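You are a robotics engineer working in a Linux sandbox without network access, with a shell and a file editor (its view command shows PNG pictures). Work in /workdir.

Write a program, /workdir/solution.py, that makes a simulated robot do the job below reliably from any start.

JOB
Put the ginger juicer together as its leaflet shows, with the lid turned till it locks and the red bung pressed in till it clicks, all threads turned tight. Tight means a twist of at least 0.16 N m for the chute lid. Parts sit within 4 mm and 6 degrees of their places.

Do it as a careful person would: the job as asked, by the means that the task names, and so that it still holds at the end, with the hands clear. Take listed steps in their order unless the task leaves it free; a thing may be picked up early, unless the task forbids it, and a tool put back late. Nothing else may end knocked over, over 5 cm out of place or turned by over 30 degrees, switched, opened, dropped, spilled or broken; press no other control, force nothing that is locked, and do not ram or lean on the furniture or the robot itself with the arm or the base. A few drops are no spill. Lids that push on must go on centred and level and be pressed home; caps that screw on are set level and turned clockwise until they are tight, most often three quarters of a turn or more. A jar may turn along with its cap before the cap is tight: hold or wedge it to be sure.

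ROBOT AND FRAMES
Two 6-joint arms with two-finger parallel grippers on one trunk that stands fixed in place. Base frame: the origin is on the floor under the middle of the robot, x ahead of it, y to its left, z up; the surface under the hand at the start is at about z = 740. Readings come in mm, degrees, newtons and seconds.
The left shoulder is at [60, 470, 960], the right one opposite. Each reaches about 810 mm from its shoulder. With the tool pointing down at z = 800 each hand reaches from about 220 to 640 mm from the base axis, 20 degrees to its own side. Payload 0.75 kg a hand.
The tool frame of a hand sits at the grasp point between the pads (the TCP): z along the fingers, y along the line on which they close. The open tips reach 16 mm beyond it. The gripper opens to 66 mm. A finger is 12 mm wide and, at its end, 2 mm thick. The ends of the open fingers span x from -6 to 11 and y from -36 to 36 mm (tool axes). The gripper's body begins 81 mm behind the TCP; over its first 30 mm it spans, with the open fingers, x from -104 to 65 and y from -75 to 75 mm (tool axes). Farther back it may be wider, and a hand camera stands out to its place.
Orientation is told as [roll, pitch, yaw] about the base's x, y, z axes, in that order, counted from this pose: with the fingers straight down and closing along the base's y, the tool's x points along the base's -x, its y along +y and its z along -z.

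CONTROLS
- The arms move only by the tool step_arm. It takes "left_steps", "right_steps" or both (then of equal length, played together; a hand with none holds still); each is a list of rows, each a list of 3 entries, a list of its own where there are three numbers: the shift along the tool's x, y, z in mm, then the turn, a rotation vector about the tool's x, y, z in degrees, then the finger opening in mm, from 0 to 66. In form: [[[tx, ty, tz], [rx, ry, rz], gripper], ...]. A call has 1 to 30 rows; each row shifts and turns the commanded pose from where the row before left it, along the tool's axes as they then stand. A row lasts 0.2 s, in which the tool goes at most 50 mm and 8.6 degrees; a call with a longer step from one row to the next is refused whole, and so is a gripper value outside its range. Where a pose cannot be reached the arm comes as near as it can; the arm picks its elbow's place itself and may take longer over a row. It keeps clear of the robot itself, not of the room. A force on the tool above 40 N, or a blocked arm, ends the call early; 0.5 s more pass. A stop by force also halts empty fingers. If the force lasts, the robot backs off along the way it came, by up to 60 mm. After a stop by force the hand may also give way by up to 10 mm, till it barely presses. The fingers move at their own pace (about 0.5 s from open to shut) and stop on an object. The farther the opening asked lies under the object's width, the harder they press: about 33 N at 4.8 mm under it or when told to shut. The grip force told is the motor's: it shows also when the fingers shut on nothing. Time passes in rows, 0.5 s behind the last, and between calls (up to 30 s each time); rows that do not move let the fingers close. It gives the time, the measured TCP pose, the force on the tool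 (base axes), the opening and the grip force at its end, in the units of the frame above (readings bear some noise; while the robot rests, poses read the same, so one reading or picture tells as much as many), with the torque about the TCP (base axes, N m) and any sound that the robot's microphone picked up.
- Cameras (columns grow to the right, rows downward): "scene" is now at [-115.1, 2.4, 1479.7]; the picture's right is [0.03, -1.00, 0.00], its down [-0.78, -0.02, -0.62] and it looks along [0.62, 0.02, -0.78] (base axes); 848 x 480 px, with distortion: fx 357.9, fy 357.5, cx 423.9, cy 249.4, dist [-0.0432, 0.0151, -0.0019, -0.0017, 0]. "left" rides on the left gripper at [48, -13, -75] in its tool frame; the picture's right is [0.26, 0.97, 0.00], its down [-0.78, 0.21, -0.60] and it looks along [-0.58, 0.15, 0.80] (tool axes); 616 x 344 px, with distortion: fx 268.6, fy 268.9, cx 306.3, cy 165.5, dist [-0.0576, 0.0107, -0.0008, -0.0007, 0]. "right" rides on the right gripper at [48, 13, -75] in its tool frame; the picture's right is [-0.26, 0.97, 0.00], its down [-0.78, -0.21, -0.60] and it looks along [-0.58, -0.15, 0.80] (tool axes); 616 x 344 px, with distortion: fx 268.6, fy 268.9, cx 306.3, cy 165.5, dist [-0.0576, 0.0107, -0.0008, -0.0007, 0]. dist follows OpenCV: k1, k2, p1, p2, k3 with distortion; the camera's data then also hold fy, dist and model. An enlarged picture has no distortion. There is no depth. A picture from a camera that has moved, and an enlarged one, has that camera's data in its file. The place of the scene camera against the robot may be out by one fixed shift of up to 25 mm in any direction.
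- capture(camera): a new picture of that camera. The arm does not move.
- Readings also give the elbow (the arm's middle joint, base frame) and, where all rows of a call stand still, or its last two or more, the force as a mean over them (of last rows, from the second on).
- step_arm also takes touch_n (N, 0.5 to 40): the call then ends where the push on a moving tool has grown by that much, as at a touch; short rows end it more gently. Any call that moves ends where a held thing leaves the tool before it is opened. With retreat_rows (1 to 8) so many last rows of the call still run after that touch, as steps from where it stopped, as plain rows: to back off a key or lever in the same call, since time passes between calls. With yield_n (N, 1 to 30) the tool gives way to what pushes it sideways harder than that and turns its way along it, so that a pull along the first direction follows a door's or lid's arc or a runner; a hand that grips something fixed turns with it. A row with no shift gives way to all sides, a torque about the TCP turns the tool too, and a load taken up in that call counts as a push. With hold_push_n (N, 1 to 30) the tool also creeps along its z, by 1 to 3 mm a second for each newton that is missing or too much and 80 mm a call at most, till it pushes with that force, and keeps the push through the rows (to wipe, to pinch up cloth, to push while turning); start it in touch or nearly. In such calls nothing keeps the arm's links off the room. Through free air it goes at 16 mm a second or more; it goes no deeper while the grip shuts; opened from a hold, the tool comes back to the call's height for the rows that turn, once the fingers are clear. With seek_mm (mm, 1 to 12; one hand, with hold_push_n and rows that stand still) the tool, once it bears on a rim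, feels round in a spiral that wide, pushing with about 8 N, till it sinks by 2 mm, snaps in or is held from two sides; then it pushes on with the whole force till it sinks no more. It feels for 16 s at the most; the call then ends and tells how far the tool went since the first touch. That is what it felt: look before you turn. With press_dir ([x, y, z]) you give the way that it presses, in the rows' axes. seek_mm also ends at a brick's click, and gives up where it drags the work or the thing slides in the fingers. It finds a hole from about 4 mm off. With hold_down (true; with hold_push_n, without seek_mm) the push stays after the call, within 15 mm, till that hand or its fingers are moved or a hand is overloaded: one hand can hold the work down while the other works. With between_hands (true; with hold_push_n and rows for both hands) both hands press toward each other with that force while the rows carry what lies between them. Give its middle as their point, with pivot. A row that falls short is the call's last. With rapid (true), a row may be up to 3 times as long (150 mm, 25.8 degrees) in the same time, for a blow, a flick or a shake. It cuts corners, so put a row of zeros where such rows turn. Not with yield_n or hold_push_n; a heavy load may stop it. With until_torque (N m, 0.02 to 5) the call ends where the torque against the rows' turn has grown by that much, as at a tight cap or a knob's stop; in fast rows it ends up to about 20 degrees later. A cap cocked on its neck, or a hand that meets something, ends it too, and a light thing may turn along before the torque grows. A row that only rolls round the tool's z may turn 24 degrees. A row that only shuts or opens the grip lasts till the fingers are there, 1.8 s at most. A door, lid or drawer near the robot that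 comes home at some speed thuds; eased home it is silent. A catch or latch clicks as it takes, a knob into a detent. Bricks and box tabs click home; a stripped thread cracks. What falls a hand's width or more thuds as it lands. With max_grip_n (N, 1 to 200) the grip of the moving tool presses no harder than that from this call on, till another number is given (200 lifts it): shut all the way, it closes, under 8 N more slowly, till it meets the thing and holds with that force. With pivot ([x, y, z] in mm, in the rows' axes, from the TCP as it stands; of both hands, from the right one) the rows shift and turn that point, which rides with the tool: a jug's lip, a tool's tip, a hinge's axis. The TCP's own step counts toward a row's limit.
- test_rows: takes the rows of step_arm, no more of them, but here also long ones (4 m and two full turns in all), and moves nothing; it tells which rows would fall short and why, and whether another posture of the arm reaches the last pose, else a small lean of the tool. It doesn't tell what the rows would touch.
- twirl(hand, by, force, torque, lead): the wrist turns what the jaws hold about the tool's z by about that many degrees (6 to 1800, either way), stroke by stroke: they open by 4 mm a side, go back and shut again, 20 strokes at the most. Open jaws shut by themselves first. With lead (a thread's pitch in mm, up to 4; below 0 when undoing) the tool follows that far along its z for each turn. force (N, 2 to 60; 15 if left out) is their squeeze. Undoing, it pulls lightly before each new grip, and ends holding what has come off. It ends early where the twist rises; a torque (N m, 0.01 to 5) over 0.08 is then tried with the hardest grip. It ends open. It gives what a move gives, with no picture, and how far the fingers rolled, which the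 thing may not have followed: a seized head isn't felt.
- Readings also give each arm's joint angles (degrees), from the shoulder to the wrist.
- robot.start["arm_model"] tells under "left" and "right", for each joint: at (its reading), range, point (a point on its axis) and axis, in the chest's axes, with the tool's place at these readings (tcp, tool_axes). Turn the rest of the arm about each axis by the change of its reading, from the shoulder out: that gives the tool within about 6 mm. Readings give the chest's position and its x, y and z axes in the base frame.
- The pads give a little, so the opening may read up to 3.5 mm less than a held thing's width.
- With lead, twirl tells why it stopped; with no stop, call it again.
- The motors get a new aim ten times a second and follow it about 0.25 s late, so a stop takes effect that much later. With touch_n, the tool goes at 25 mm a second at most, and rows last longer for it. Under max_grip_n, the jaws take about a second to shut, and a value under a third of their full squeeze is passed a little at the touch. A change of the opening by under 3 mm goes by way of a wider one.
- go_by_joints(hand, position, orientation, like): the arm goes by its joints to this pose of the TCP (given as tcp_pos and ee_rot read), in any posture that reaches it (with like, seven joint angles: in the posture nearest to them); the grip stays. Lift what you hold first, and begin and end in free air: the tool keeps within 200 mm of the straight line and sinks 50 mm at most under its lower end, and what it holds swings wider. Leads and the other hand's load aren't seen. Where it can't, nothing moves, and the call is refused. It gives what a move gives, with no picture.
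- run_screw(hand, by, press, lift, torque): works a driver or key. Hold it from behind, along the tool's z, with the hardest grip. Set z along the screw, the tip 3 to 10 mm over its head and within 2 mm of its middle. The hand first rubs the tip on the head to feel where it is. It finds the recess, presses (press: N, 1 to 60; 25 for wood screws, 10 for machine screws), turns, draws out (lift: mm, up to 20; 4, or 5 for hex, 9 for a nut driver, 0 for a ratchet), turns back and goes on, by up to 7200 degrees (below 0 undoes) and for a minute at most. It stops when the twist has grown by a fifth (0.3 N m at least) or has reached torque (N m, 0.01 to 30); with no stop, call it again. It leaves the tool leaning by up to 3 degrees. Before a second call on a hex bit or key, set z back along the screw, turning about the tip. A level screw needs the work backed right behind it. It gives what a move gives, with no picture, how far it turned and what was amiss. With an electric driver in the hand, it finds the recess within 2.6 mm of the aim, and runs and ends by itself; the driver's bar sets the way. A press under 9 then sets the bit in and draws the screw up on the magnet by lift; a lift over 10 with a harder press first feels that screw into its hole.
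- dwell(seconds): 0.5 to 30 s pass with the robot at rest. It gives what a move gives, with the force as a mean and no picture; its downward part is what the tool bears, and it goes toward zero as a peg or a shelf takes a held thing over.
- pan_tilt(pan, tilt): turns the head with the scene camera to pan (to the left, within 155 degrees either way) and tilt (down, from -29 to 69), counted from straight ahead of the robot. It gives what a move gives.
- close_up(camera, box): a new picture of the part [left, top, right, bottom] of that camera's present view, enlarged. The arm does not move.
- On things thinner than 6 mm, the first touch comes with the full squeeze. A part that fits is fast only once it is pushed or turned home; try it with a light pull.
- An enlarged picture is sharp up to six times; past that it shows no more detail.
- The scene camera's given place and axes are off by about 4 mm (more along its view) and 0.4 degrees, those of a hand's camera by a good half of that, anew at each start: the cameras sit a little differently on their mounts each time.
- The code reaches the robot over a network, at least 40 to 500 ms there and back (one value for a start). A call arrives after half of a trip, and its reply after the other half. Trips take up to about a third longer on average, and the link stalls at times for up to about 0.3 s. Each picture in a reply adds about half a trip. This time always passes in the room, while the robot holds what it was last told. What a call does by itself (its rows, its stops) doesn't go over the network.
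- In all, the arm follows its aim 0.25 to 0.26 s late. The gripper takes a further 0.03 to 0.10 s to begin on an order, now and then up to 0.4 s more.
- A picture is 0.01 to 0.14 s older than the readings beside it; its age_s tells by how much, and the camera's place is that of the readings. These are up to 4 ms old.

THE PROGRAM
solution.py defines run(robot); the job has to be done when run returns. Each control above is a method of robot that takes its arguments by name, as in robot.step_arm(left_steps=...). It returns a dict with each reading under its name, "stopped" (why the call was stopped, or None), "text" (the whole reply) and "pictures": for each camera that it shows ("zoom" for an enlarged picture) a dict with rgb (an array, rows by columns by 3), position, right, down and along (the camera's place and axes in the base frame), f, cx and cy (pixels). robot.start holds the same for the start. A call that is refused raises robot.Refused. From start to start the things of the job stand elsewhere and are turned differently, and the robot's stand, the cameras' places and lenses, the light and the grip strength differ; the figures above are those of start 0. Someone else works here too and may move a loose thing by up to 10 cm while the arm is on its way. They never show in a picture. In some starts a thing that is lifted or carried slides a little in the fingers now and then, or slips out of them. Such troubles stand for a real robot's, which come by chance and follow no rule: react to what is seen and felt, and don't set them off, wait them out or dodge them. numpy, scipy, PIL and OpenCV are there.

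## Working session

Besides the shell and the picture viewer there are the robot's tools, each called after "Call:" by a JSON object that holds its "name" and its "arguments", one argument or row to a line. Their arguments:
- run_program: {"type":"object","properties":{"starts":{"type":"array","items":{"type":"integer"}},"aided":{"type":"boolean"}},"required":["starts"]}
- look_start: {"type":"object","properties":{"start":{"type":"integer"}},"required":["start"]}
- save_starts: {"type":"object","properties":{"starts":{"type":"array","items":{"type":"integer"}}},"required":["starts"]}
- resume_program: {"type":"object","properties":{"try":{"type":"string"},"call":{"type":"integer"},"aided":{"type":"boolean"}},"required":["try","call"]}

Start 0 reads:
time: 0.0
left_tcp_pos: [328.4, 128.8, 1029.9]
left_ee_rot: [0.6, 0.7, -0.2]
left_ft_force: [-0.1, 0.3, -0.4]
left_ft_torque: [0.02, -0.04, -0.01]
left_width: 66.0
left_finger_force: 0.1
left_joint angles: [51.7, 15.5, 0.0, 75.2, 0.2, 90.3, 51.5]
left_elbow: [144.9, 362.0, 1233.0]
right_tcp_pos: [323.6, -140.7, 1003.1]
right_ee_rot: [-0.7, 0.5, 0.3]
right_ft_force: [0.8, 0.6, -0.8]
right_ft_torque: [-0.01, 0.02, -0.04]
right_width: 66.0
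right_finger_force: 0.1
right_joint angles: [51.3, 13.3, 0.0, 83.5, -0.1, 84.1, 51.1]
right_elbow: [139.1, -371.0, 1238.1]
chest position: [-0.3, -0.0, 960.0]
chest axes: [[1.0, 0.0004, 0.0], [-0.0004, 1.0, 0.0], [0.0, 0.0, 1.0]]
head pan, tilt: [1.5, 51.5]
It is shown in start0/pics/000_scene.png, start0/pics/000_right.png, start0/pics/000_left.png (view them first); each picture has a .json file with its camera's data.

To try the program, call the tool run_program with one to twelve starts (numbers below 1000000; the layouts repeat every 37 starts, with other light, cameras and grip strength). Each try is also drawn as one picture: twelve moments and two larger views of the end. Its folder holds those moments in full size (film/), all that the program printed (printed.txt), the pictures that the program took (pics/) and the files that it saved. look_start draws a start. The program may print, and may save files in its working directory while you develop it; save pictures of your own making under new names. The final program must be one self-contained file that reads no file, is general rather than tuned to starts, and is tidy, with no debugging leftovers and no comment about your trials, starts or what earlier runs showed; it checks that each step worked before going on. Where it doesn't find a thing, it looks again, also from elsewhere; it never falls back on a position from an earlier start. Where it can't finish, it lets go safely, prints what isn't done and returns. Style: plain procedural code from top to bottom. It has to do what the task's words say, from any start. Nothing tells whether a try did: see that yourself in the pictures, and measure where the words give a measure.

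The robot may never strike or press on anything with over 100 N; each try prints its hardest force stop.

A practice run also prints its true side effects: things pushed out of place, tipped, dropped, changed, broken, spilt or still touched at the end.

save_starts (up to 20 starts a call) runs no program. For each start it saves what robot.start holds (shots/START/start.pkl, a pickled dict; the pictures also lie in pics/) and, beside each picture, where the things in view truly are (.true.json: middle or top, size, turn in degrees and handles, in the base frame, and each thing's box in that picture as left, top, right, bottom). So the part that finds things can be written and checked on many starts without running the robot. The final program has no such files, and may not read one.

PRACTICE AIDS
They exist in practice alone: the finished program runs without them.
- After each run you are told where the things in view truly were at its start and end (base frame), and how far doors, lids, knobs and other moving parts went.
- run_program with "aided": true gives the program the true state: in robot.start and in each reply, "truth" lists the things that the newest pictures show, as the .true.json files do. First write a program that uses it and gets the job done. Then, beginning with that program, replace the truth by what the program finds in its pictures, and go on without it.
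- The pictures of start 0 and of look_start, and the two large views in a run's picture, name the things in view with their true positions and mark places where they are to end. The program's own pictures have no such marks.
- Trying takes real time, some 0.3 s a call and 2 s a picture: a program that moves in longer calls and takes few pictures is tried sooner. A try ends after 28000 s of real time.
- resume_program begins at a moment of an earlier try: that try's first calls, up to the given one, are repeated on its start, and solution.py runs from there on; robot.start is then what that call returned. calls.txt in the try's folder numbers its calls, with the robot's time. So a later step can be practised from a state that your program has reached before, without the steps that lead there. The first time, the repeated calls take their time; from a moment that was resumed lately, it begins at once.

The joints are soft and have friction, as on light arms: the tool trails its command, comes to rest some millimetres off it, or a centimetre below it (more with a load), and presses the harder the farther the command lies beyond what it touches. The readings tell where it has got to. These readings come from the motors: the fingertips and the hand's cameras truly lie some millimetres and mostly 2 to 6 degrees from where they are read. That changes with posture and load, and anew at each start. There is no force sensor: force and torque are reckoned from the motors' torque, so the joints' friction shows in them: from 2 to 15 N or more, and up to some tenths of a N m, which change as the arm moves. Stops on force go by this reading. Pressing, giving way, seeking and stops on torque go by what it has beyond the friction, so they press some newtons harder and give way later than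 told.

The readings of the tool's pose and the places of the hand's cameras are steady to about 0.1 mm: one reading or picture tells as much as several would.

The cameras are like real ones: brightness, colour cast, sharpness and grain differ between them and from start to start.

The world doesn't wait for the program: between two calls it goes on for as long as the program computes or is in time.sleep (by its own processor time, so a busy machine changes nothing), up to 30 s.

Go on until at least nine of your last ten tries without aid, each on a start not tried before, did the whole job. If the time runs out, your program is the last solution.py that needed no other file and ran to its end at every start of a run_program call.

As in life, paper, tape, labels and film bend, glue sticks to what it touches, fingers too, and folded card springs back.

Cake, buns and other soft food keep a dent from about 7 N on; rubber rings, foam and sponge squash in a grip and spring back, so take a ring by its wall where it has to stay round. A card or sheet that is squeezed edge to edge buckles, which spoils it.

```bash
cd /workdir; ls -laR . | head -50; for f in start0/pics/*.json; do echo $f; cat $f; echo; done
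```

```text
.:
total 16
drwxr-xr-x  4 agent agent 4096 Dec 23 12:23 .
drwxr-xr-x 22 root  root  4096 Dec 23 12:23 ..
drwxr-xr-x  2 agent agent 4096 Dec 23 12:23 pics
drwxr-xr-x  3 agent agent 4096 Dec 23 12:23 start0

./pics:
total 8
drwxr-xr-x 2 agent agent 4096 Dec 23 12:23 .
drwxr-xr-x 4 agent agent 4096 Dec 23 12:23 ..

./start0:
total 12
drwxr-xr-x 3 agent agent 4096 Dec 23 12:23 .
drwxr-xr-x 4 agent agent 4096 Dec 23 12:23 ..
drwxr-xr-x 2 agent agent 4096 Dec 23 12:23 pics

./start0/pics:
total 1204
drwxr-xr-x 2 agent agent   4096 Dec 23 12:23 .
drwxr-xr-x 3 agent agent   4096 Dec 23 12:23 ..
-rw-r--r-- 1 agent agent    276 Jan  1  1970 000_left.json
-rw-r--r-- 1 agent agent 313046 Jan  1  1970 000_left.png
-rw-r--r-- 1 agent agent    275 Jan  1  1970 000_right.json
-rw-r--r-- 1 agent agent 337603 Jan  1  1970 000_right.png
-rw-r--r-- 1 agent agent    274 Jan  1  1970 000_scene.json
-rw-r--r-- 1 agent agent 554352 Jan  1  1970 000_scene.png
start0/pics/000_left.json
{"position": [281.5, 115.5, 1105.2], "right": [-0.2539, 0.9671, 0.0139], "down": [0.7824, 0.1969, 0.5908], "along": [0.5687, 0.1608, -0.8068], "f": 268.6, "cx": 306.3, "cy": 165.5, "fy": 268.9, "dist": [-0.0576, 0.0107, -0.0008, -0.0007, 0], "model": "radial", "age_s": 0.023}
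start0/pics/000_right.json
{"position": [276.4, -127.6, 1077.4], "right": [0.2511, 0.9679, -0.014], "down": [0.7809, -0.1939, 0.5938], "along": [0.572, -0.16, -0.8045], "f": 268.6, "cx": 306.3, "cy": 165.5, "fy": 268.9, "dist": [-0.0576, 0.0107, -0.0008, -0.0007, 0], "model": "radial", "age_s": 0.052}
start0/pics/000_scene.json
{"position": [-115.1, 2.4, 1479.7], "right": [0.026, -0.9997, 0.0], "down": [-0.7819, -0.0203, -0.6231], "along": [0.6229, 0.0162, -0.7821], "f": 357.9, "cx": 423.9, "cy": 249.4, "fy": 357.5, "dist": [-0.0432, 0.0151, -0.0019, -0.0017, 0], "model": "radial", "age_s": 0.037}
```

View /workdir/start0/pics/000_scene.png

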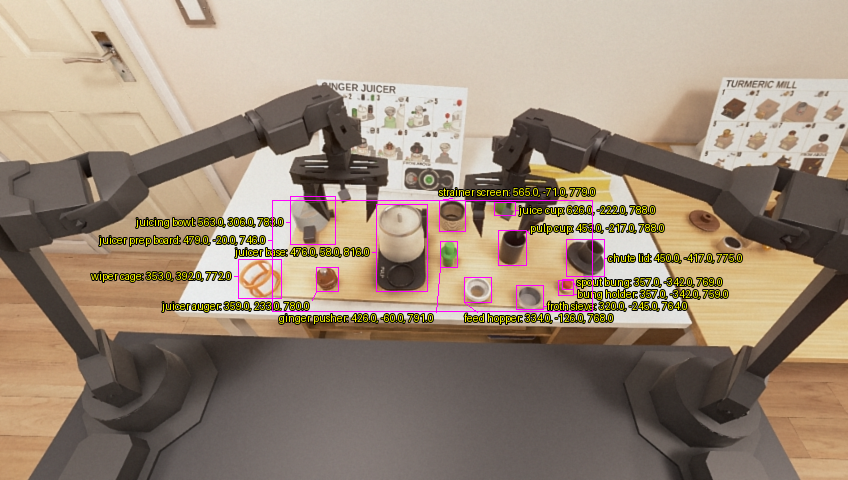

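View /workdir/start0/pics/000_right.png

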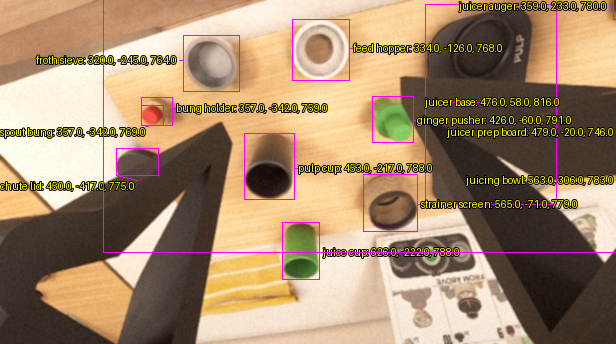

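View /workdir/start0/pics/000_left.png

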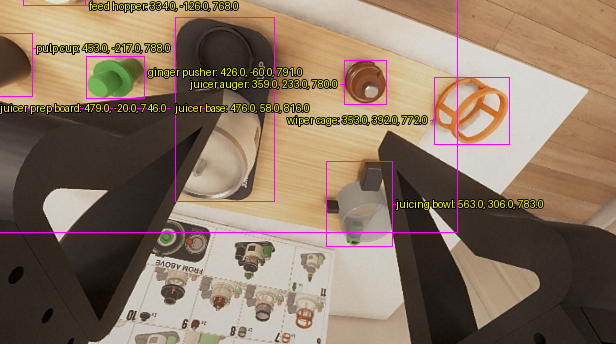

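Call:
{"name": "save_starts", "arguments": {
  "starts": [0,1,2,3,4,5,6,7,8,9,10,11,12,13,14,15,16,17,18,19]
}}

```text
shots/0: start.pkl, pics/000_scene.true.json, pics/000_right.true.json, pics/000_left.true.json
shots/1: start.pkl, pics/000_scene.true.json, pics/000_right.true.json, pics/000_left.true.json
shots/2: start.pkl, pics/000_scene.true.json, pics/000_right.true.json, pics/000_left.true.json
shots/3: start.pkl, pics/000_scene.true.json, pics/000_right.true.json, pics/000_left.true.json
shots/4: start.pkl, pics/000_scene.true.json, pics/000_right.true.json, pics/000_left.true.json
shots/5: start.pkl, pics/000_scene.true.json, pics/000_right.true.json, pics/000_left.true.json
shots/6: start.pkl, pics/000_scene.true.json, pics/000_right.true.json, pics/000_left.true.json
shots/7: start.pkl, pics/000_scene.true.json, pics/000_right.true.json, pics/000_left.true.json
shots/8: start.pkl, pics/000_scene.true.json, pics/000_right.true.json, pics/000_left.true.json
shots/9: start.pkl, pics/000_scene.true.json, pics/000_right.true.json, pics/000_left.true.json
shots/10: start.pkl, pics/000_scene.true.json, pics/000_right.true.json, pics/000_left.true.json
shots/11: start.pkl, pics/000_scene.true.json, pics/000_right.true.json, pics/000_left.true.json
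shots/12: start.pkl, pics/000_scene.true.json, pics/000_right.true.json, pics/000_left.true.json
shots/13: start.pkl, pics/000_scene.true.json, pics/000_right.true.json, pics/000_left.true.json
shots/14: start.pkl, pics/000_scene.true.json, pics/000_right.true.json, pics/000_left.true.json
shots/15: start.pkl, pics/000_scene.true.json, pics/000_right.true.json, pics/000_left.true.json
shots/16: start.pkl, pics/000_scene.true.json, pics/000_right.true.json, pics/000_left.true.json
shots/17: start.pkl, pics/000_scene.true.json, pics/000_right.true.json, pics/000_left.true.json
shots/18: start.pkl, pics/000_scene.true.json, pics/000_right.true.json, pics/000_left.true.json
shots/19: start.pkl, pics/000_scene.true.json, pics/000_right.true.json, pics/000_left.true.json
```

```bash
cd /workdir; nproc; free -g; python3 -c "import numpy, scipy, cv2, PIL, sys; print(sys.version, numpy.__version__, scipy.__version__, cv2.__version__, PIL.__version__)"; pip list 2>/dev/null | head -50
```

```text
2
               total        used        free      shared  buff/cache   available
Mem:               3           0           3           0           0           3
Swap:              0           0           0
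3.13.15 (main, Aug  5 2026, 12:25:43) [GCC 15.3.0] 2.3.5 1.16.1 4.12.0 12.3.0
```

```bash
cd /workdir; ls shots/0 shots/0/pics; cat shots/0/pics/000_scene.true.json; echo; python3 -c "
import pickle
s=pickle.load(open('shots/0/start.pkl','rb'))
for k,v in s.items():
    if k=='pictures':
        for c,p in v.items(): print(c,{kk:(vv if kk!='rgb' else vv.shape) for kk,vv in p.items()})
    else: print(k,repr(v))
"
```

```text
shots/0:
pics
start.pkl

shots/0/pics:
000_left.json
000_left.png
000_left.true.json
000_right.json
000_right.png
000_right.true.json
000_scene.json
000_scene.png
000_scene.true.json
{"time_s": 0.0, "things": [{"name": "juicer base", "centre": [476.0, 58.0, 816.0], "size": [272.0, 125.0, 128.0], "yaw": -177.0, "tilt": 0, "foot_top_z": [752.0, 880.0], "box": [376, 204, 427, 291]}, {"name": "juice cup", "centre": [626.0, -222.0, 788.0], "size": [57.0, 57.0, 72.0], "yaw": 3.0, "tilt": 0, "foot_top_z": [752.0, 824.0], "box": [494, 202, 515, 215]}, {"name": "froth sieve", "centre": [320.0, -245.0, 764.0], "size": [58.0, 58.0, 24.0], "yaw": 24.0, "tilt": 0, "foot_top_z": [752.0, 776.0], "box": [516, 285, 543, 309]}, {"name": "pulp cup", "centre": [453.0, -217.0, 788.0], "size": [57.0, 57.0, 72.0], "yaw": 36.0, "tilt": 0, "foot_top_z": [752.0, 824.0], "box": [498, 230, 526, 265]}, {"name": "juicing bowl", "centre": [563.0, 306.0, 783.0], "size": [182.0, 108.0, 62.0], "yaw": -169.0, "tilt": 0, "foot_top_z": [752.0, 814.0], "box": [290, 196, 335, 244]}, {"name": "wiper cage", "centre": [353.0, 392.0, 772.0], "size": [79.0, 79.0, 50.0], "yaw": 102.0, "tilt": 11, "foot_top_z": [738.0, 805.0], "box": [238, 259, 281, 298]}, {"name": "strainer screen", "centre": [565.0, -71.0, 779.0], "size": [68.0, 68.0, 55.0], "yaw": 175.0, "tilt": 0, "foot_top_z": [752.0, 807.0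], "box": [439, 200, 465, 231]}, {"name": "juicer auger", "centre": [359.0, 233.0, 780.0], "size": [50.0, 48.0, 56.0], "yaw": 164.0, "tilt": 0, "foot_top_z": [752.0, 807.0], "box": [316, 267, 338, 291]}, {"name": "feed hopper", "centre": [334.0, -126.0, 768.0], "size": [59.0, 59.0, 32.0], "yaw": 143.0, "tilt": 0, "foot_top_z": [752.0, 784.0], "box": [464, 277, 491, 302]}, {"name": "ginger pusher", "centre": [426.0, -60.0, 791.0], "size": [42.0, 42.0, 78.0], "yaw": -14.0, "tilt": 0, "foot_top_z": [752.0, 830.0], "box": [440, 241, 457, 267]}, {"name": "spout bung", "centre": [357.0, -342.0, 769.0], "size": [21.0, 21.0, 22.0], "yaw": -91.0, "tilt": 0, "foot_top_z": [758.0, 780.0], "box": [562, 279, 573, 289]}, {"name": "chute lid", "centre": [450.0, -417.0, 775.0], "size": [99.0, 99.0, 52.0], "yaw": 62.0, "tilt": 11, "foot_top_z": [737.0, 813.0], "box": [566, 239, 604, 276]}, {"name": "bung holder", "centre": [357.0, -342.0, 759.0], "size": [32.0, 30.0, 14.0], "yaw": -91.0, "tilt": 0, "foot_top_z": [752.0, 766.0], "box": [558, 280, 573, 295]}, {"name": "juicer prep board", "centre": [479.0, -20.0, 746.0], "size": [760.0, 335.0, 12.0], "yaw": -91.0, "tilt": 0, "foot_top_z": [740.0, 752.0], "box": [272, 200, 592, 311]}]}
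stopped None
text 'time: 0.0\nleft_tcp_pos: [328.4, 128.8, 1029.9]\nleft_ee_rot: [0.6, 0.7, -0.2]\nleft_ft_force: [-0.1, 0.3, -0.4]\nleft_ft_torque: [0.02, -0.04, -0.01]\nleft_width: 66.0\nleft_finger_force: 0.1\nleft_joint angles: [51.7, 15.5, 0.0, 75.2, 0.2, 90.3, 51.5]\nleft_elbow: [144.9, 362.0, 1233.0]\nright_tcp_pos: [323.6, -140.7, 1003.1]\nright_ee_rot: [-0.7, 0.5, 0.3]\nright_ft_force: [0.8, 0.6, -0.8]\nright_ft_torque: [-0.01, 0.02, -0.04]\nright_width: 66.0\nright_finger_force: 0.1\nright_joint angles: [51.3, 13.3, 0.0, 83.5, -0.1, 84.1, 51.1]\nright_elbow: [139.1, -371.0, 1238.1]\nchest position: [-0.3, -0.0, 960.0]\nchest axes: [[1.0, 0.0004, 0.0], [-0.0004, 1.0, 0.0], [0.0, 0.0, 1.0]]\nhead pan, tilt: [1.5, 51.5]'
time 0.0
left_tcp_pos [328.4, 128.8, 1029.9]
left_ee_rot [0.6, 0.7, -0.2]
left_ft_force [-0.1, 0.3, -0.4]
left_ft_torque [0.02, -0.04, -0.01]
left_width 66.0
left_finger_force 0.1
left_joint angles [51.7, 15.5, 0.0, 75.2, 0.2, 90.3, 51.5]
left_elbow [144.9, 362.0, 1233.0]
right_tcp_pos [323.6, -140.7, 1003.1]
right_ee_rot [-0.7, 0.5, 0.3]
right_ft_force [0.8, 0.6, -0.8]
right_ft_torque [-0.01, 0.02, -0.04]
right_width 66.0
right_finger_force 0.1
right_joint angles [51.3, 13.3, 0.0, 83.5, -0.1, 84.1, 51.1]
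right_elbow [139.1, -371.0, 1238.1]
chest position [-0.3, -0.0, 960.0]
chest axes [[1.0, 0.0004, 0.0], [-0.0004, 1.0, 0.0], [0.0, 0.0, 1.0]]
head pan, tilt [1.5, 51.5]
scene {'position': array([-115.1,    2.4, 1479.7]), 'right': array([ 0.026 , -0.9997,  0.    ]), 'down': array([-0.7819, -0.0203, -0.6231]), 'along': array([ 0.6229,  0.0162, -0.7821]), 'f': 357.9, 'cx': 423.9, 'cy': 249.4, 'fy': 357.5, 'dist': array([-0.0432,  0.0151, -0.0019, -0.0017,  0.    ]), 'model': 'radial', 'age_s': 0.037, 'rgb': (480, 848, 3)}
right {'position': array([ 276.4, -127.6, 1077.4]), 'right': array([ 0.2511,  0.9679, -0.014 ]), 'down': array([ 0.7809, -0.1939,  0.5938]), 'along': array([ 0.572 , -0.16  , -0.8045]), 'f': 268.6, 'cx': 306.3, 'cy': 165.5, 'fy': 268.9, 'dist': array([-0.0576,  0.0107, -0.0008, -0.0007,  0.    ]), 'model': 'radial', 'age_s': 0.052, 'rgb': (344, 616, 3)}
left {'position': array([ 281.5,  115.5, 1105.2]), 'right': array([-0.2539,  0.9671,  0.0139]), 'down': array([0.7824, 0.1969, 0.5908]), 'along': array([ 0.5687,  0.1608, -0.8068]), 'f': 268.6, 'cx': 306.3, 'cy': 165.5, 'fy': 268.9, 'dist': array([-0.0576,  0.0107, -0.0008, -0.0007,  0.    ]), 'model': 'radial', 'age_s': 0.023, 'rgb': (344, 616, 3)}
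arm_model {'left': {'at': [51.75, 15.49, 0.0, 75.19, 0.16, 90.27, 51.52], 'range': [[-175.0, 175.0], [-104.0, 70.0], [0.0, 0.0], [2.0, 178.0], [-175.0, 175.0], [-105.0, 126.0], [-175.0, 175.0]], 'point': [[60.0, 470.0, -48.0], [60.0, 470.0, 0.0], [60.0, 470.0, 0.0], [145.1, 362.0, 273.2], [268.9, 205.0, 270.8], [330.8, 126.4, 269.6], [329.5, 127.6, 164.9]], 'axis': [[0.0, 0.0, -1.0], [0.7853, 0.6191, 0.0], [0.0, 0.0, 0.0], [0.7853, 0.6191, 0.0], [-0.6191, 0.7853, 0.0119], [0.7853, 0.6191, -0.0028], [0.0124, -0.0113, 0.9999]], 'slides': [False, False, False, False, False, False, False], 'tcp': [328.4, 128.7, 69.9], 'tool_axes': [[-0.9999, 0.0031, 0.0117], [0.0032, 0.9999, 0.0113], [-0.0116, 0.0113, -0.9999]]}, 'right': {'at': [51.35, 13.3, 0.0, 83.48, -0.06, 84.12, 51.07], 'range': [[-175.0, 175.0], [-104.0, 70.0], [0.0, 0.0], [2.0, 178.0], [-175.0, 175.0], [-105.0, 126.0], [-175.0, 175.0]], 'point': [[60.0, -470.0, -48.1], [60.0, -470.0, 0.0], [60.0, -470.0, 0.0], [139.3, -370.8, 278.2], [263.3, -215.7, 254.6], [325.4, -138.2, 242.8], [324.4, -139.5, 138.1]], 'axis': [[0.0, 0.0, 1.0], [-0.781, 0.6246, 0.0], [0.0, 0.0, 0.0], [-0.781, 0.6246, 0.0], [0.6202, 0.7755, -0.1181], [-0.7811, 0.6245, -0.0011], [-0.0089, -0.013, -0.9999]], 'slides': [False, False, False, False, False, False, False], 'tcp': [323.7, -140.8, 43.1], 'tool_axes': [[-1.0, -0.0042, 0.0082], [-0.0043, 0.9999, -0.0129], [-0.0082, -0.013, -0.9999]]}}
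```

```bash
cd /workdir; python3 -c "
from PIL import Image
import numpy as np
for g in range(2):
    M=Image.new('RGB',(848*2,480*3))
    for i in range(6):
        M.paste(Image.open(f'shots/{g*6+i}/pics/000_scene.png'),((i%2)*848,(i//2)*480))
    M.save(f'/tmp/m{g}.png')
"
```

```text
(no output)
```

View /tmp/m0.png

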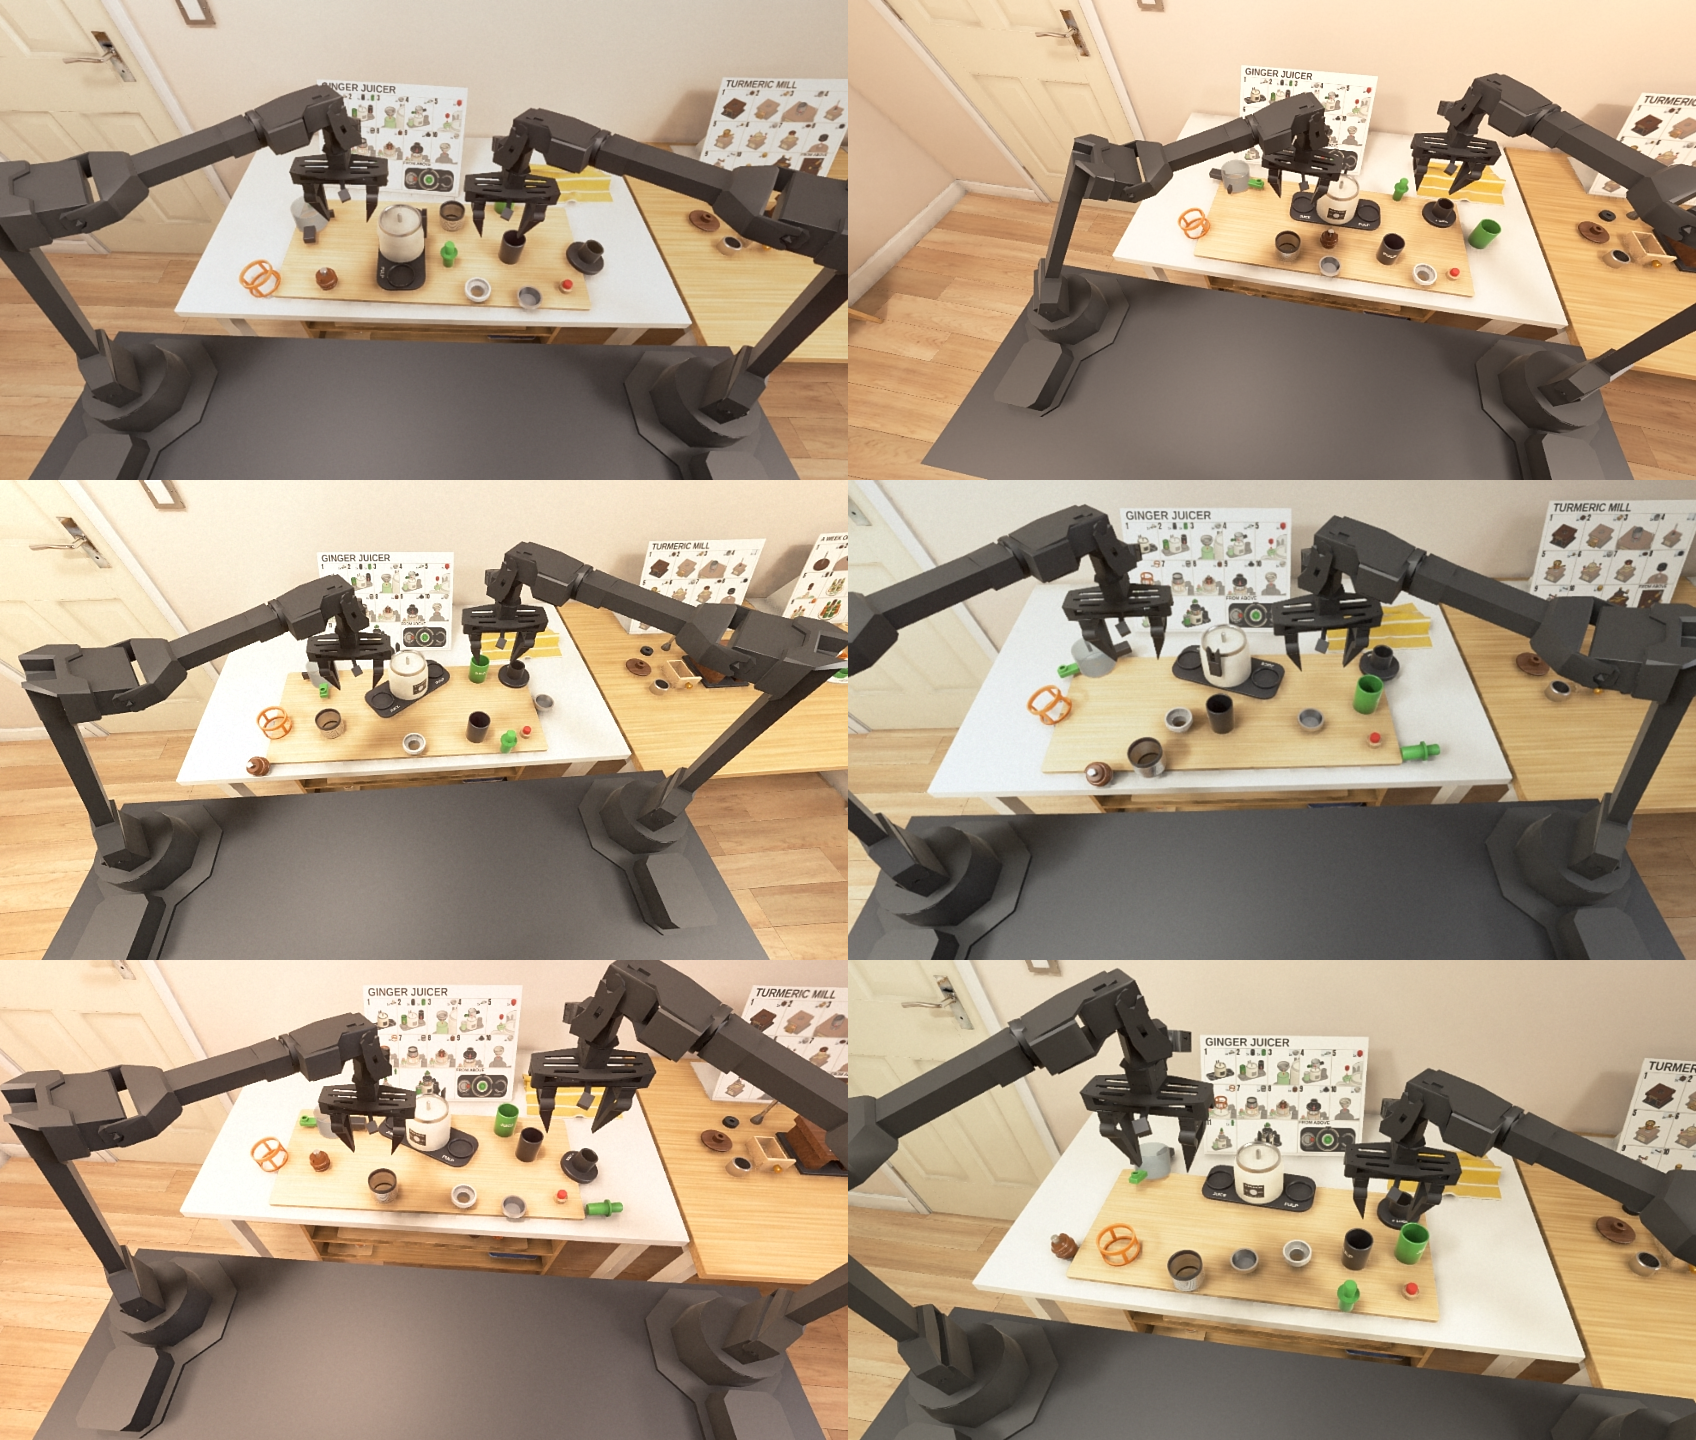

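Call:
{"name": "save_starts", "arguments": {
  "starts": [20,21,22,23,24,25,26,27,28,29,30,31,32,33,34,35,36]
}}

```text
shots/20: start.pkl, pics/000_scene.true.json, pics/000_right.true.json, pics/000_left.true.json
shots/21: start.pkl, pics/000_scene.true.json, pics/000_right.true.json, pics/000_left.true.json
shots/22: start.pkl, pics/000_scene.true.json, pics/000_right.true.json, pics/000_left.true.json
shots/23: start.pkl, pics/000_scene.true.json, pics/000_right.true.json, pics/000_left.true.json
shots/24: start.pkl, pics/000_scene.true.json, pics/000_right.true.json, pics/000_left.true.json
shots/25: start.pkl, pics/000_scene.true.json, pics/000_right.true.json, pics/000_left.true.json
shots/26: start.pkl, pics/000_scene.true.json, pics/000_right.true.json, pics/000_left.true.json
shots/27: start.pkl, pics/000_scene.true.json, pics/000_right.true.json, pics/000_left.true.json
shots/28: start.pkl, pics/000_scene.true.json, pics/000_right.true.json, pics/000_left.true.json
shots/29: start.pkl, pics/000_scene.true.json, pics/000_right.true.json, pics/000_left.true.json
shots/30: start.pkl, pics/000_scene.true.json, pics/000_right.true.json, pics/000_left.true.json
shots/31: start.pkl, pics/000_scene.true.json, pics/000_right.true.json, pics/000_left.true.json
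shots/32: start.pkl, pics/000_scene.true.json, pics/000_right.true.json, pics/000_left.true.json
shots/33: start.pkl, pics/000_scene.true.json, pics/000_right.true.json, pics/000_left.true.json
shots/34: start.pkl, pics/000_scene.true.json, pics/000_right.true.json, pics/000_left.true.json
shots/35: start.pkl, pics/000_scene.true.json, pics/000_right.true.json, pics/000_left.true.json
shots/36: start.pkl, pics/000_scene.true.json, pics/000_right.true.json, pics/000_left.true.json
```

```bash
cd /workdir; cat > /tmp/truth.py <<'E'
import json,collections
T=collections.defaultdict(dict)
for s in range(37):
    for c in ('scene','left','right'):
        for t in json.load(open(f'/workdir/shots/{s}/pics/000_{c}.true.json'))['things']:
            T[t['name']][s]=t
for n,d in T.items():
    print(n,len(d), d[list(d)[0]]['size'])
    print('  ',' | '.join(f"{s}:{int(t['centre'][0])},{int(t['centre'][1])},{int(t['centre'][2])} y{int(t['yaw'])}"+(f" T{t['tilt']}" if t['tilt'] else '') for s,t in sorted(d.items())))
E
python3 /tmp/truth.py
cat > solution.py <<'E'
import numpy as np
def run(robot):
    r=robot.step_arm(left_steps=[[[20,40,-10],[0,0,0],66]]*6, right_steps=[[[20,-40,-10],[0,0,0],66]]*6)
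    print(r['text'])
    r=robot.pan_tilt(pan=0,tilt=35)
    print(r['text'])
    r=robot.capture(camera='scene')
    print(r['text'])
    p=r['pictures']['scene']
    import json
    def proj(X):
        d=np.array(X)-p['position']
        return p['cx']+p['f']*d@p['right']/(d@p['along']),p['cy']+p['f']*d@p['down']/(d@p['along'])
    u,v=proj([740,70,870])
    print(u,v)
    u,v=int(u),int(v)
    r=robot.close_up(camera='scene',box=[u-90,v-70,u+90,v+70])
    print(r['text'])
    for i in range(3):
        for j in range(3):
            r=robot.close_up(camera='scene',box=[u-85+i*50,v-60+j*40,u-85+i*50+70,v-60+j*40+50])
E
```

```text
juicer base 37 [272.0, 125.0, 128.0]
   0:476,58,816 y-177 | 1:543,-70,816 y-90 | 2:552,-24,816 y-54 | 3:584,78,816 y70 | 4:600,48,816 y-117 | 5:621,133,816 y-94 | 6:572,-50,816 y-118 | 7:543,30,816 y-90 | 8:609,95,816 y-94 | 9:592,80,816 y-90 | 10:493,30,816 y-90 | 11:587,72,816 y106 | 12:538,-20,816 y-89 | 13:543,154,816 y-91 | 14:448,26,816 y-16 | 15:554,6,816 y100 | 16:537,-22,816 y-89 | 17:480,73,816 y-177 | 18:567,78,816 y-120 | 19:493,130,816 y-90 | 20:549,54,816 y-104 | 21:535,-63,816 y-90 | 22:493,30,816 y-90 | 23:508,28,816 y-93 | 24:571,-44,816 y-71 | 25:492,148,816 y-173 | 26:543,80,816 y-90 | 27:525,-49,816 y-172 | 28:593,32,816 y-91 | 29:578,12,816 y-74 | 30:491,133,816 y-91 | 31:493,30,816 y-90 | 32:540,-32,816 y-90 | 33:531,-10,816 y-89 | 34:543,30,816 y-90 | 35:544,106,816 y-10 | 36:537,-21,816 y-90
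juice cup 37 [57.0, 57.0, 72.0]
   0:626,-222,788 y3 | 1:507,-495,776 y-22 | 2:580,-243,788 y-91 | 3:471,-243,788 y-24 | 4:640,-157,788 y-89 | 5:464,-211,788 y-37 | 6:323,1,788 y-65 | 7:673,-83,782 y-42 T16 | 8:420,-10,788 y-151 | 9:726,-130,782 y-4 T15 | 10:660,-168,768 y84 T90 | 11:559,-155,788 y-68 | 12:394,-97,788 y-134 | 13:667,107,783 y79 T20 | 14:535,-194,788 y-94 | 15:592,-192,788 y-130 | 16:588,-224,788 y-89 | 17:458,-91,788 y46 | 18:623,-137,788 y29 | 19:623,193,782 y-38 T16 | 20:434,-321,783 y150 T20 | 21:317,-485,776 y-66 | 22:341,-98,788 y22 | 23:322,-71,788 y67 | 24:593,-240,788 y-89 | 25:620,-36,788 y-171 | 26:605,-127,788 y37 | 27:676,-184,768 y103 T90 | 28:716,-149,783 y95 T19 | 29:617,-199,788 y11 | 30:619,112,782 y-97 T17 | 31:340,-196,788 y59 | 32:429,-342,788 y-10 | 33:481,-261,788 y161 | 34:466,-222,788 y156 | 35:671,-105,782 y171 T16 | 36:543,-270,788 y93
froth sieve 37 [58.0, 58.0, 24.0]
   0:320,-245,764 y24 | 1:329,-67,764 y126 | 2:459,-425,752 y-145 | 3:419,-112,764 y70 | 4:375,-165,764 y1 | 5:390,129,764 y-150 | 6:326,-252,764 y-88 | 7:589,-182,764 y47 | 8:468,127,764 y-155 | 9:470,-106,764 y34 | 10:299,-156,764 y160 | 11:328,-173,764 y-126 | 12:466,-434,752 y151 | 13:325,-81,764 y-170 | 14:318,-189,764 y70 | 15:550,-434,752 y10 | 16:453,-351,764 y156 | 17:284,-77,764 y-140 | 18:389,-97,764 y-37 | 19:420,-95,764 y-120 | 20:383,-93,764 y127 | 21:388,-255,764 y-81 | 22:332,-226,764 y29 | 23:398,34,764 y87 | 24:376,-466,752 y132 | 25:354,-116,764 y-30 | 26:370,-135,764 y-90 | 27:316,4,764 y48 | 28:430,-201,764 y44 | 29:387,-233,764 y132 | 30:298,-1,764 y63 | 31:338,-51,764 y52 | 32:341,68,764 y169 | 33:431,-428,752 y31 | 34:349,-117,764 y-61 | 35:572,-367,752 y-23 | 36:397,61,764 y40
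pulp cup 37 [57.0, 57.0, 72.0]
   0:453,-217,788 y36 | 1:397,-221,788 y-98 | 2:360,-202,788 y94 | 3:425,83,788 y175 | 4:554,-211,788 y30 | 5:434,-98,788 y-144 | 6:450,-298,788 y123 | 7:469,-203,788 y-76 | 8:462,-318,776 y133 | 9:367,-334,781 y174 T13 | 10:394,-193,788 y180 | 11:346,76,788 y-18 | 12:673,-220,782 y-17 T15 | 13:455,-187,788 y-23 | 14:324,-277,788 y-166 | 15:472,-223,788 y-136 | 16:665,-110,783 y-144 T19 | 17:417,-252,788 y-87 | 18:542,-151,788 y-90 | 19:272,30,788 y-125 | 20:329,-334,776 y102 | 21:556,-262,788 y108 | 22:389,-334,788 y-47 | 23:334,-374,781 y152 T13 | 24:410,27,788 y-177 | 25:455,-147,788 y-151 | 26:485,-150,788 y-90 | 27:473,-267,788 y108 | 28:460,-96,788 y114 | 29:508,-276,788 y-138 | 30:284,-276,781 y6 T13 | 31:533,-180,788 y-5 | 32:371,-54,788 y-126 | 33:364,-104,788 y-91 | 34:389,-380,781 y168 T14 | 35:453,-245,788 y29 | 36:432,-432,776 y-126
juicing bowl 37 [182.0, 108.0, 62.0]
   0:563,306,783 y-169 | 1:597,254,783 y82 | 2:603,246,783 y6 | 3:628,411,783 y-60 | 4:628,312,783 y-89 | 5:654,421,783 y-10 T15 | 6:631,315,783 y-169 | 7:628,346,783 y-89 | 8:509,452,783 y176 | 9:661,290,783 y2 | 10:551,296,783 y-45 | 11:585,346,783 y-90 | 12:594,254,783 y-5 | 13:519,494,783 y32 | 14:536,239,783 y-91 | 15:634,293,783 y-162 | 16:608,308,783 y-61 | 17:558,285,783 y-106 | 18:635,379,783 y94 | 19:535,396,783 y-90 | 20:626,412,783 y80 | 21:387,320,783 y99 T15 | 22:548,276,783 y-23 | 23:480,292,783 y151 | 24:591,264,783 y63 | 25:619,461,783 y7 | 26:585,346,783 y-90 | 27:560,147,783 y109 | 28:715,345,781 y172 T14 | 29:716,293,780 y172 T13 | 30:558,454,783 y77 | 31:535,296,783 y-90 | 32:609,251,783 y114 | 33:586,317,783 y-41 | 34:611,264,783 y-1 | 35:592,312,783 y-91 | 36:575,307,783 y-179
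wiper cage 37 [79.0, 79.0, 50.0]
   0:353,392,772 y102 T11 | 1:404,330,773 y69 T13 | 2:421,349,777 y-36 | 3:474,475,774 y100 T15 | 4:492,450,772 y-58 T12 | 5:389,399,777 y41 | 6:453,365,777 y52 | 7:455,438,772 y-40 T11 | 8:383,296,777 y110 | 9:420,139,777 y-65 | 10:296,142,777 y-138 | 11:438,492,771 y-33 T10 | 12:447,395,771 y39 T10 | 13:411,336,777 y176 | 14:397,332,777 y104 | 15:356,82,777 y141 | 16:432,372,774 y-75 T15 | 17:394,433,773 y-171 T12 | 18:476,473,774 y-77 T15 | 19:357,317,777 y83 | 20:349,259,777 y-100 | 21:330,2,777 y2 | 22:349,182,777 y114 | 23:400,450,771 y104 T11 | 24:337,308,777 y-19 | 25:401,304,777 y28 | 26:394,280,777 y155 | 27:426,235,777 y-89 | 28:462,43,777 y53 | 29:496,373,777 y-129 | 30:416,500,777 y-38 | 31:285,318,777 y-81 | 32:447,343,777 y-48 | 33:418,354,777 y177 | 34:445,345,777 y-90 | 35:367,388,777 y-132 | 36:408,388,772 y-118 T11
strainer screen 37 [68.0, 68.0, 55.0]
   0:565,-71,779 y175 | 1:365,52,779 y146 | 2:404,195,779 y46 | 3:322,228,779 y12 | 4:404,143,779 y29 | 5:342,237,779 y-55 | 6:333,129,779 y-121 | 7:393,50,779 y-21 | 8:566,309,779 y-10 | 9:420,294,779 y90 | 10:344,24,779 y100 | 11:353,271,779 y32 | 12:317,157,779 y-44 | 13:408,202,779 y158 | 14:395,176,779 y-91 | 15:323,381,774 y-97 T14 | 16:324,94,779 y-38 | 17:419,233,779 y28 | 18:462,302,779 y101 | 19:319,179,779 y-96 | 20:501,403,779 y175 | 21:329,135,779 y37 | 22:347,59,779 y38 | 23:390,139,779 y12 | 24:440,234,779 y-8 | 25:554,322,779 y-65 | 26:345,147,779 y-57 | 27:317,116,779 y118 | 28:498,233,779 y-91 | 29:461,251,779 y114 | 30:308,257,779 y-2 | 31:402,257,779 y119 | 32:444,169,779 y-90 | 33:391,128,779 y53 | 34:383,180,779 y114 | 35:332,157,779 y101 | 36:544,183,779 y-102
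juicer auger 37 [50.0, 48.0, 56.0]
   0:359,233,780 y164 | 1:417,-59,780 y-70 | 2:289,371,773 y-167 T24 | 3:292,327,773 y88 T25 | 4:480,317,780 y158 | 5:377,525,772 y16 T14 | 6:435,144,780 y-31 | 7:295,253,774 y-158 T26 | 8:384,196,780 y-108 | 9:515,450,780 y-135 | 10:245,368,774 y153 T28 | 11:453,361,780 y-161 | 12:340,317,780 y-149 | 13:340,525,780 y64 | 14:304,353,780 y106 | 15:322,260,780 y-62 | 16:423,63,780 y-75 | 17:325,288,780 y-111 | 18:399,122,780 y63 | 19:312,480,780 y8 | 20:328,132,780 y67 | 21:432,43,780 y7 | 22:373,436,773 y-168 T20 | 23:314,261,780 y71 | 24:316,95,780 y-105 | 25:324,462,780 y-36 | 26:455,488,773 y-111 T19 | 27:336,325,773 y60 T19 | 28:535,314,780 y-78 | 29:395,120,780 y-141 | 30:443,312,780 y6 | 31:286,84,780 y-102 | 32:289,308,773 y-99 T20 | 33:320,226,780 y63 | 34:337,434,773 y-24 T18 | 35:476,256,780 y175 | 36:332,227,780 y149
feed hopper 36 [59.0, 59.0, 32.0]
   0:334,-126,768 y143 | 1:341,-311,768 y130 | 2:328,-30,768 y110 | 3:422,176,768 y-18 | 4:392,-48,768 y176 | 5:418,23,768 y-18 | 6:371,-162,768 y-166 | 7:354,-157,768 y81 | 8:508,-153,768 y-44 | 9:477,16,768 y-36 | 10:424,-385,756 y-109 | 11:337,-48,768 y-156 | 12:416,17,768 y64 | 13:377,103,768 y-111 | 14:372,-437,756 y160 | 15:387,-48,768 y-150 | 16:411,-66,768 y170 | 17:595,-122,768 y27 | 18:367,248,768 y80 | 19:376,71,768 y-60 | 20:343,6,768 y-31 | 21:419,-33,768 y-79 | 23:283,56,768 y-55 | 24:327,-109,768 y19 | 25:342,8,768 y44 | 26:345,-48,768 y-133 | 27:389,-224,768 y-90 | 28:403,160,768 y-46 | 29:404,27,768 y-7 | 30:331,131,768 y135 | 31:314,-380,756 y-134 | 32:377,-238,768 y70 | 33:346,-222,768 y-38 | 34:414,-3,768 y144 | 35:478,-27,768 y111 | 36:390,-46,768 y95
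ginger pusher 37 [42.0, 42.0, 78.0]
   0:426,-60,791 y-14 | 1:631,-261,791 y123 | 2:308,-274,791 y76 | 3:335,-339,760 y-4 T82 | 4:392,-383,760 y-8 T82 | 5:321,-82,791 y-123 | 6:342,-438,760 y4 T82 | 7:437,-129,791 y-173 | 8:551,-337,779 y-115 | 9:502,-322,779 y122 | 10:301,-67,791 y23 | 11:435,-248,791 y93 | 12:373,-216,791 y-145 | 13:431,24,791 y-158 | 14:581,-125,791 y-179 | 15:319,-176,791 y179 | 16:506,-254,791 y171 | 17:350,-390,779 y-127 | 18:473,-329,779 y-41 | 19:466,-294,779 y-92 | 20:670,-132,779 y12 | 21:400,-469,779 y-104 | 22:622,-112,779 y94 | 23:496,-376,779 y118 | 24:357,-291,791 y-76 | 25:496,-38,791 y-42 | 26:432,-229,791 y13 | 27:448,-450,791 y-3 | 28:553,-187,791 y93 | 29:516,-364,791 y-6 | 30:420,-121,791 y60 | 31:408,-377,779 y-144 | 32:682,-171,760 y87 T82 | 33:628,-183,791 y-163 | 34:433,-95,791 y-110 | 35:470,-376,760 y142 T82 | 36:438,-252,791 y-141
spout bung 37 [21.0, 21.0, 22.0]
   0:357,-342,769 y-91 | 1:365,-395,769 y-90 | 2:353,-341,769 y-91 | 3:365,-245,769 y-90 | 4:416,-282,769 y-89 | 5:365,-209,769 y-90 | 6:364,-335,769 y-90 | 7:365,-295,769 y-90 | 8:413,-229,769 y-90 | 9:415,-245,769 y-90 | 10:315,-295,769 y-90 | 11:365,-245,769 y-90 | 12:363,-347,769 y-89 | 13:360,-168,769 y-91 | 14:304,-348,769 y-91 | 15:365,-345,769 y-90 | 16:366,-350,769 y-89 | 17:315,-295,769 y-90 | 18:422,-247,769 y-90 | 19:315,-195,769 y-90 | 20:365,-245,769 y-90 | 21:357,-388,769 y-90 | 22:315,-295,769 y-90 | 23:300,-285,769 y-91 | 24:371,-367,769 y-89 | 25:372,-216,769 y-88 | 26:365,-245,769 y-90 | 27:356,-406,769 y-89 | 28:411,-291,769 y-91 | 29:424,-329,769 y-89 | 30:307,-188,769 y-91 | 31:315,-295,769 y-90 | 32:360,-356,769 y-90 | 33:360,-338,769 y-89 | 34:365,-295,769 y-90 | 35:358,-273,769 y-91 | 36:357,-345,769 y-90
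chute lid 37 [99.0, 99.0, 52.0]
   0:450,-417,775 y62 T11 | 1:580,-385,778 y-90 | 2:574,-360,778 y84 | 3:594,-299,778 y104 | 4:519,-349,776 y142 T12 | 5:580,-200,778 y-90 | 6:552,-422,773 y-155 T9 | 7:589,-372,774 y-16 T10 | 8:642,-218,778 y-176 | 9:621,-275,778 y-16 | 10:522,-260,778 y-5 | 11:580,-337,773 y-128 T8 | 12:578,-335,778 y-89 | 13:581,-132,778 y-154 | 14:536,-430,774 y95 T10 | 15:580,-335,778 y-90 | 16:589,-413,776 y-22 T12 | 17:529,-312,778 y-52 | 18:622,-313,776 y84 T12 | 19:532,-77,778 y-93 | 20:580,-235,778 y-90 | 21:558,-473,774 y162 T9 | 22:498,-316,778 y83 | 23:515,-281,778 y-91 | 24:586,-334,778 y1 | 25:502,-289,774 y59 T10 | 26:555,-266,778 y-119 | 27:550,-457,778 y-163 | 28:641,-373,774 y-8 T10 | 29:634,-345,778 y-59 | 30:513,-284,773 y-49 T8 | 31:530,-285,778 y-90 | 32:585,-443,773 y-178 T9 | 33:590,-398,776 y17 T13 | 34:580,-285,778 y-90 | 35:470,-135,778 y-92 | 36:342,-169,778 y94
bung holder 37 [32.0, 30.0, 14.0]
   0:357,-342,759 y-91 | 1:365,-395,759 y-90 | 2:353,-341,759 y-91 | 3:365,-245,759 y-90 | 4:416,-282,759 y-89 | 5:365,-209,759 y-90 | 6:364,-335,759 y-90 | 7:365,-295,759 y-90 | 8:413,-229,759 y-90 | 9:415,-245,759 y-90 | 10:315,-295,759 y-90 | 11:365,-245,759 y-90 | 12:363,-347,759 y-89 | 13:361,-168,759 y-91 | 14:304,-348,759 y-91 | 15:365,-345,759 y-90 | 16:366,-350,759 y-89 | 17:315,-295,759 y-90 | 18:422,-247,759 y-90 | 19:315,-195,759 y-90 | 20:365,-245,759 y-90 | 21:357,-388,759 y-90 | 22:315,-295,759 y-90 | 23:300,-285,759 y-91 | 24:371,-367,759 y-89 | 25:372,-216,759 y-88 | 26:365,-245,759 y-90 | 27:356,-406,759 y-89 | 28:411,-291,759 y-91 | 29:424,-329,759 y-89 | 30:307,-188,759 y-91 | 31:315,-295,759 y-90 | 32:360,-356,759 y-90 | 33:360,-338,759 y-89 | 34:365,-295,759 y-90 | 35:358,-273,759 y-91 | 36:357,-345,759 y-90
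juicer prep board 37 [760.0, 335.0, 12.0]
   0:479,-20,746 y-91 | 1:480,-70,746 y-90 | 2:472,-17,746 y-91 | 3:480,80,746 y-90 | 4:527,44,746 y-89 | 5:481,116,746 y-90 | 6:477,-10,746 y-90 | 7:480,30,746 y-90 | 8:529,96,746 y-90 | 9:530,80,746 y-90 | 10:430,30,746 y-90 | 11:480,80,746 y-90 | 12:475,-21,746 y-89 | 13:480,155,746 y-91 | 14:426,-25,746 y-91 | 15:480,-20,746 y-90 | 16:474,-23,746 y-89 | 17:430,30,746 y-90 | 18:535,79,746 y-90 | 19:430,130,746 y-90 | 20:480,80,746 y-90 | 21:473,-63,746 y-90 | 22:430,30,746 y-90 | 23:423,37,746 y-91 | 24:478,-40,746 y-89 | 25:478,112,746 y-88 | 26:480,80,746 y-90 | 27:466,-79,746 y-89 | 28:530,32,746 y-91 | 29:535,-2,746 y-89 | 30:429,135,746 y-91 | 31:430,30,746 y-90 | 32:477,-32,746 y-90 | 33:468,-11,746 y-89 | 34:480,30,746 y-90 | 35:481,49,746 y-91 | 36:475,-20,746 y-90Traceback (most recent call last):
  File "/tmp/truth.py", line 8, in <module>
    print(n,len(d), d[list(d)[0]]['size'])
                    ~~~~~~~~~~~~~^^^^^^^^
KeyError: 'size'
```

Call:
{"name": "run_program", "arguments": {
  "starts": [0]
}}

```text
start 0: the program ran to its end; ended at 8 s after 13 calls; force stops 0; side effects: none; picture: runs/003_start0/film.png
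truly, at the start (base frame, mm): juicer base middle [476.0, 58.0, 816.0], turned -177.0 degrees; juice cup middle [626.0, -222.0, 788.0], turned 3.0 degrees; froth sieve middle [320.0, -245.0, 764.0], turned 24.0 degrees; pulp cup middle [453.0, -217.0, 788.0], turned 36.0 degrees; juicing bowl middle [563.0, 306.0, 783.0], turned -169.0 degrees; wiper cage middle [353.0, 392.0, 772.0], turned 102.0 degrees; strainer screen middle [565.0, -71.0, 779.0], turned 175.0 degrees; juicer auger middle [359.0, 233.0, 780.0], turned 164.0 degrees; feed hopper middle [334.0, -126.0, 768.0], turned 143.0 degrees; ginger pusher middle [426.0, -60.0, 791.0], turned -14.0 degrees; spout bung middle [357.0, -342.0, 769.0], turned -91.0 degrees; chute lid middle [450.0, -417.0, 775.0], turned 62.0 degrees; bung holder middle [357.0, -342.0, 759.0], turned -91.0 degrees; juicer prep board middle [479.0, -20.0, 746.0], turned -91.0 degrees
truly, at the end (base frame, mm): juicer base middle [476.0, 58.0, 816.0], turned -177.0 degrees; juice cup middle [626.0, -222.0, 788.0], turned 3.0 degrees; froth sieve middle [320.0, -245.0, 764.0], turned 24.0 degrees; pulp cup middle [453.0, -217.0, 788.0], turned 36.0 degrees; juicing bowl middle [563.0, 306.0, 783.0], turned -169.0 degrees; wiper cage middle [353.0, 392.0, 772.0], turned 102.0 degrees; strainer screen middle [565.0, -71.0, 779.0], turned 175.0 degrees; juicer auger middle [359.0, 233.0, 780.0], turned 164.0 degrees; feed hopper middle [334.0, -126.0, 768.0], turned 143.0 degrees; ginger pusher middle [426.0, -60.0, 791.0], turned -14.0 degrees; spout bung middle [357.0, -342.0, 769.0], turned -91.0 degrees; chute lid middle [450.0, -417.0, 775.0], turned 62.0 degrees; bung holder middle [357.0, -342.0, 759.0], turned -91.0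 degrees
time: 1.9
left_tcp_pos: [211.5, 366.5, 1094.1]
left_ee_rot: [-0.1, 0.3, -0.2]
left_ft_force: [3.8, -3.7, 3.5]
left_ft_torque: [-0.09, -0.26, -0.01]
left_width: 66.0
left_finger_force: 0.1
left_joint angles: [34.1, -32.6, 0.0, 113.2, 0.3, 99.6, 34.0]
left_elbow: [-32.0, 533.1, 1244.9]
right_tcp_pos: [207.2, -379.2, 1068.0]
right_ee_rot: [-0.1, 0.2, 0.2]
right_ft_force: [3.9, 3.0, 3.4]
right_ft_torque: [0.05, -0.33, -0.01]
right_width: 66.0
right_finger_force: 0.1
right_joint angles: [31.6, -35.4, 0.0, 119.9, 0.0, 95.7, 31.4]
right_elbow: [-47.1, -536.0, 1239.0]
left joints allow a turn about the tool's z of: [200.0, -140.0]
right joints allow a turn about the tool's z of: [140.0, -200.0]
chest position: [-0.3, -0.0, 960.0]
chest axes: [[1.0, 0.0, 0.0], [0.0, 1.0, 0.0], [0.0, 0.0, 1.0]]
head pan, tilt: [1.5, 51.5]
time: 3.4
left_tcp_pos: [210.7, 367.1, 1093.5]
left_ee_rot: [0.0, 0.5, -0.2]
left_ft_force: [4.1, -3.8, 4.2]
left_ft_torque: [-0.06, -0.22, 0.03]
left_width: 66.0
left_finger_force: 0.0
left_joint angles: [34.1, -32.7, 0.0, 113.3, 0.3, 99.8, 33.9]
left_elbow: [-33.0, 532.9, 1245.1]
right_tcp_pos: [206.1, -379.9, 1067.7]
right_ee_rot: [-0.2, 0.3, 0.2]
right_ft_force: [4.3, 3.3, 3.4]
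right_ft_torque: [0.07, -0.3, -0.03]
right_width: 66.0
right_finger_force: 0.0
right_joint angles: [31.6, -35.5, 0.0, 120.0, 0.1, 95.9, 31.3]
right_elbow: [-47.1, -536.0, 1239.0]
chest position: [-0.3, -0.0, 960.0]
chest axes: [[1.0, 0.0, 0.0], [0.0, 1.0, 0.0], [0.0, 0.0, 1.0]]
head pan, tilt: [0.1, 35.0]
taken
400.6500120848945 263.86824973275
3.42 times; it has an f, cx and cy of its own
```

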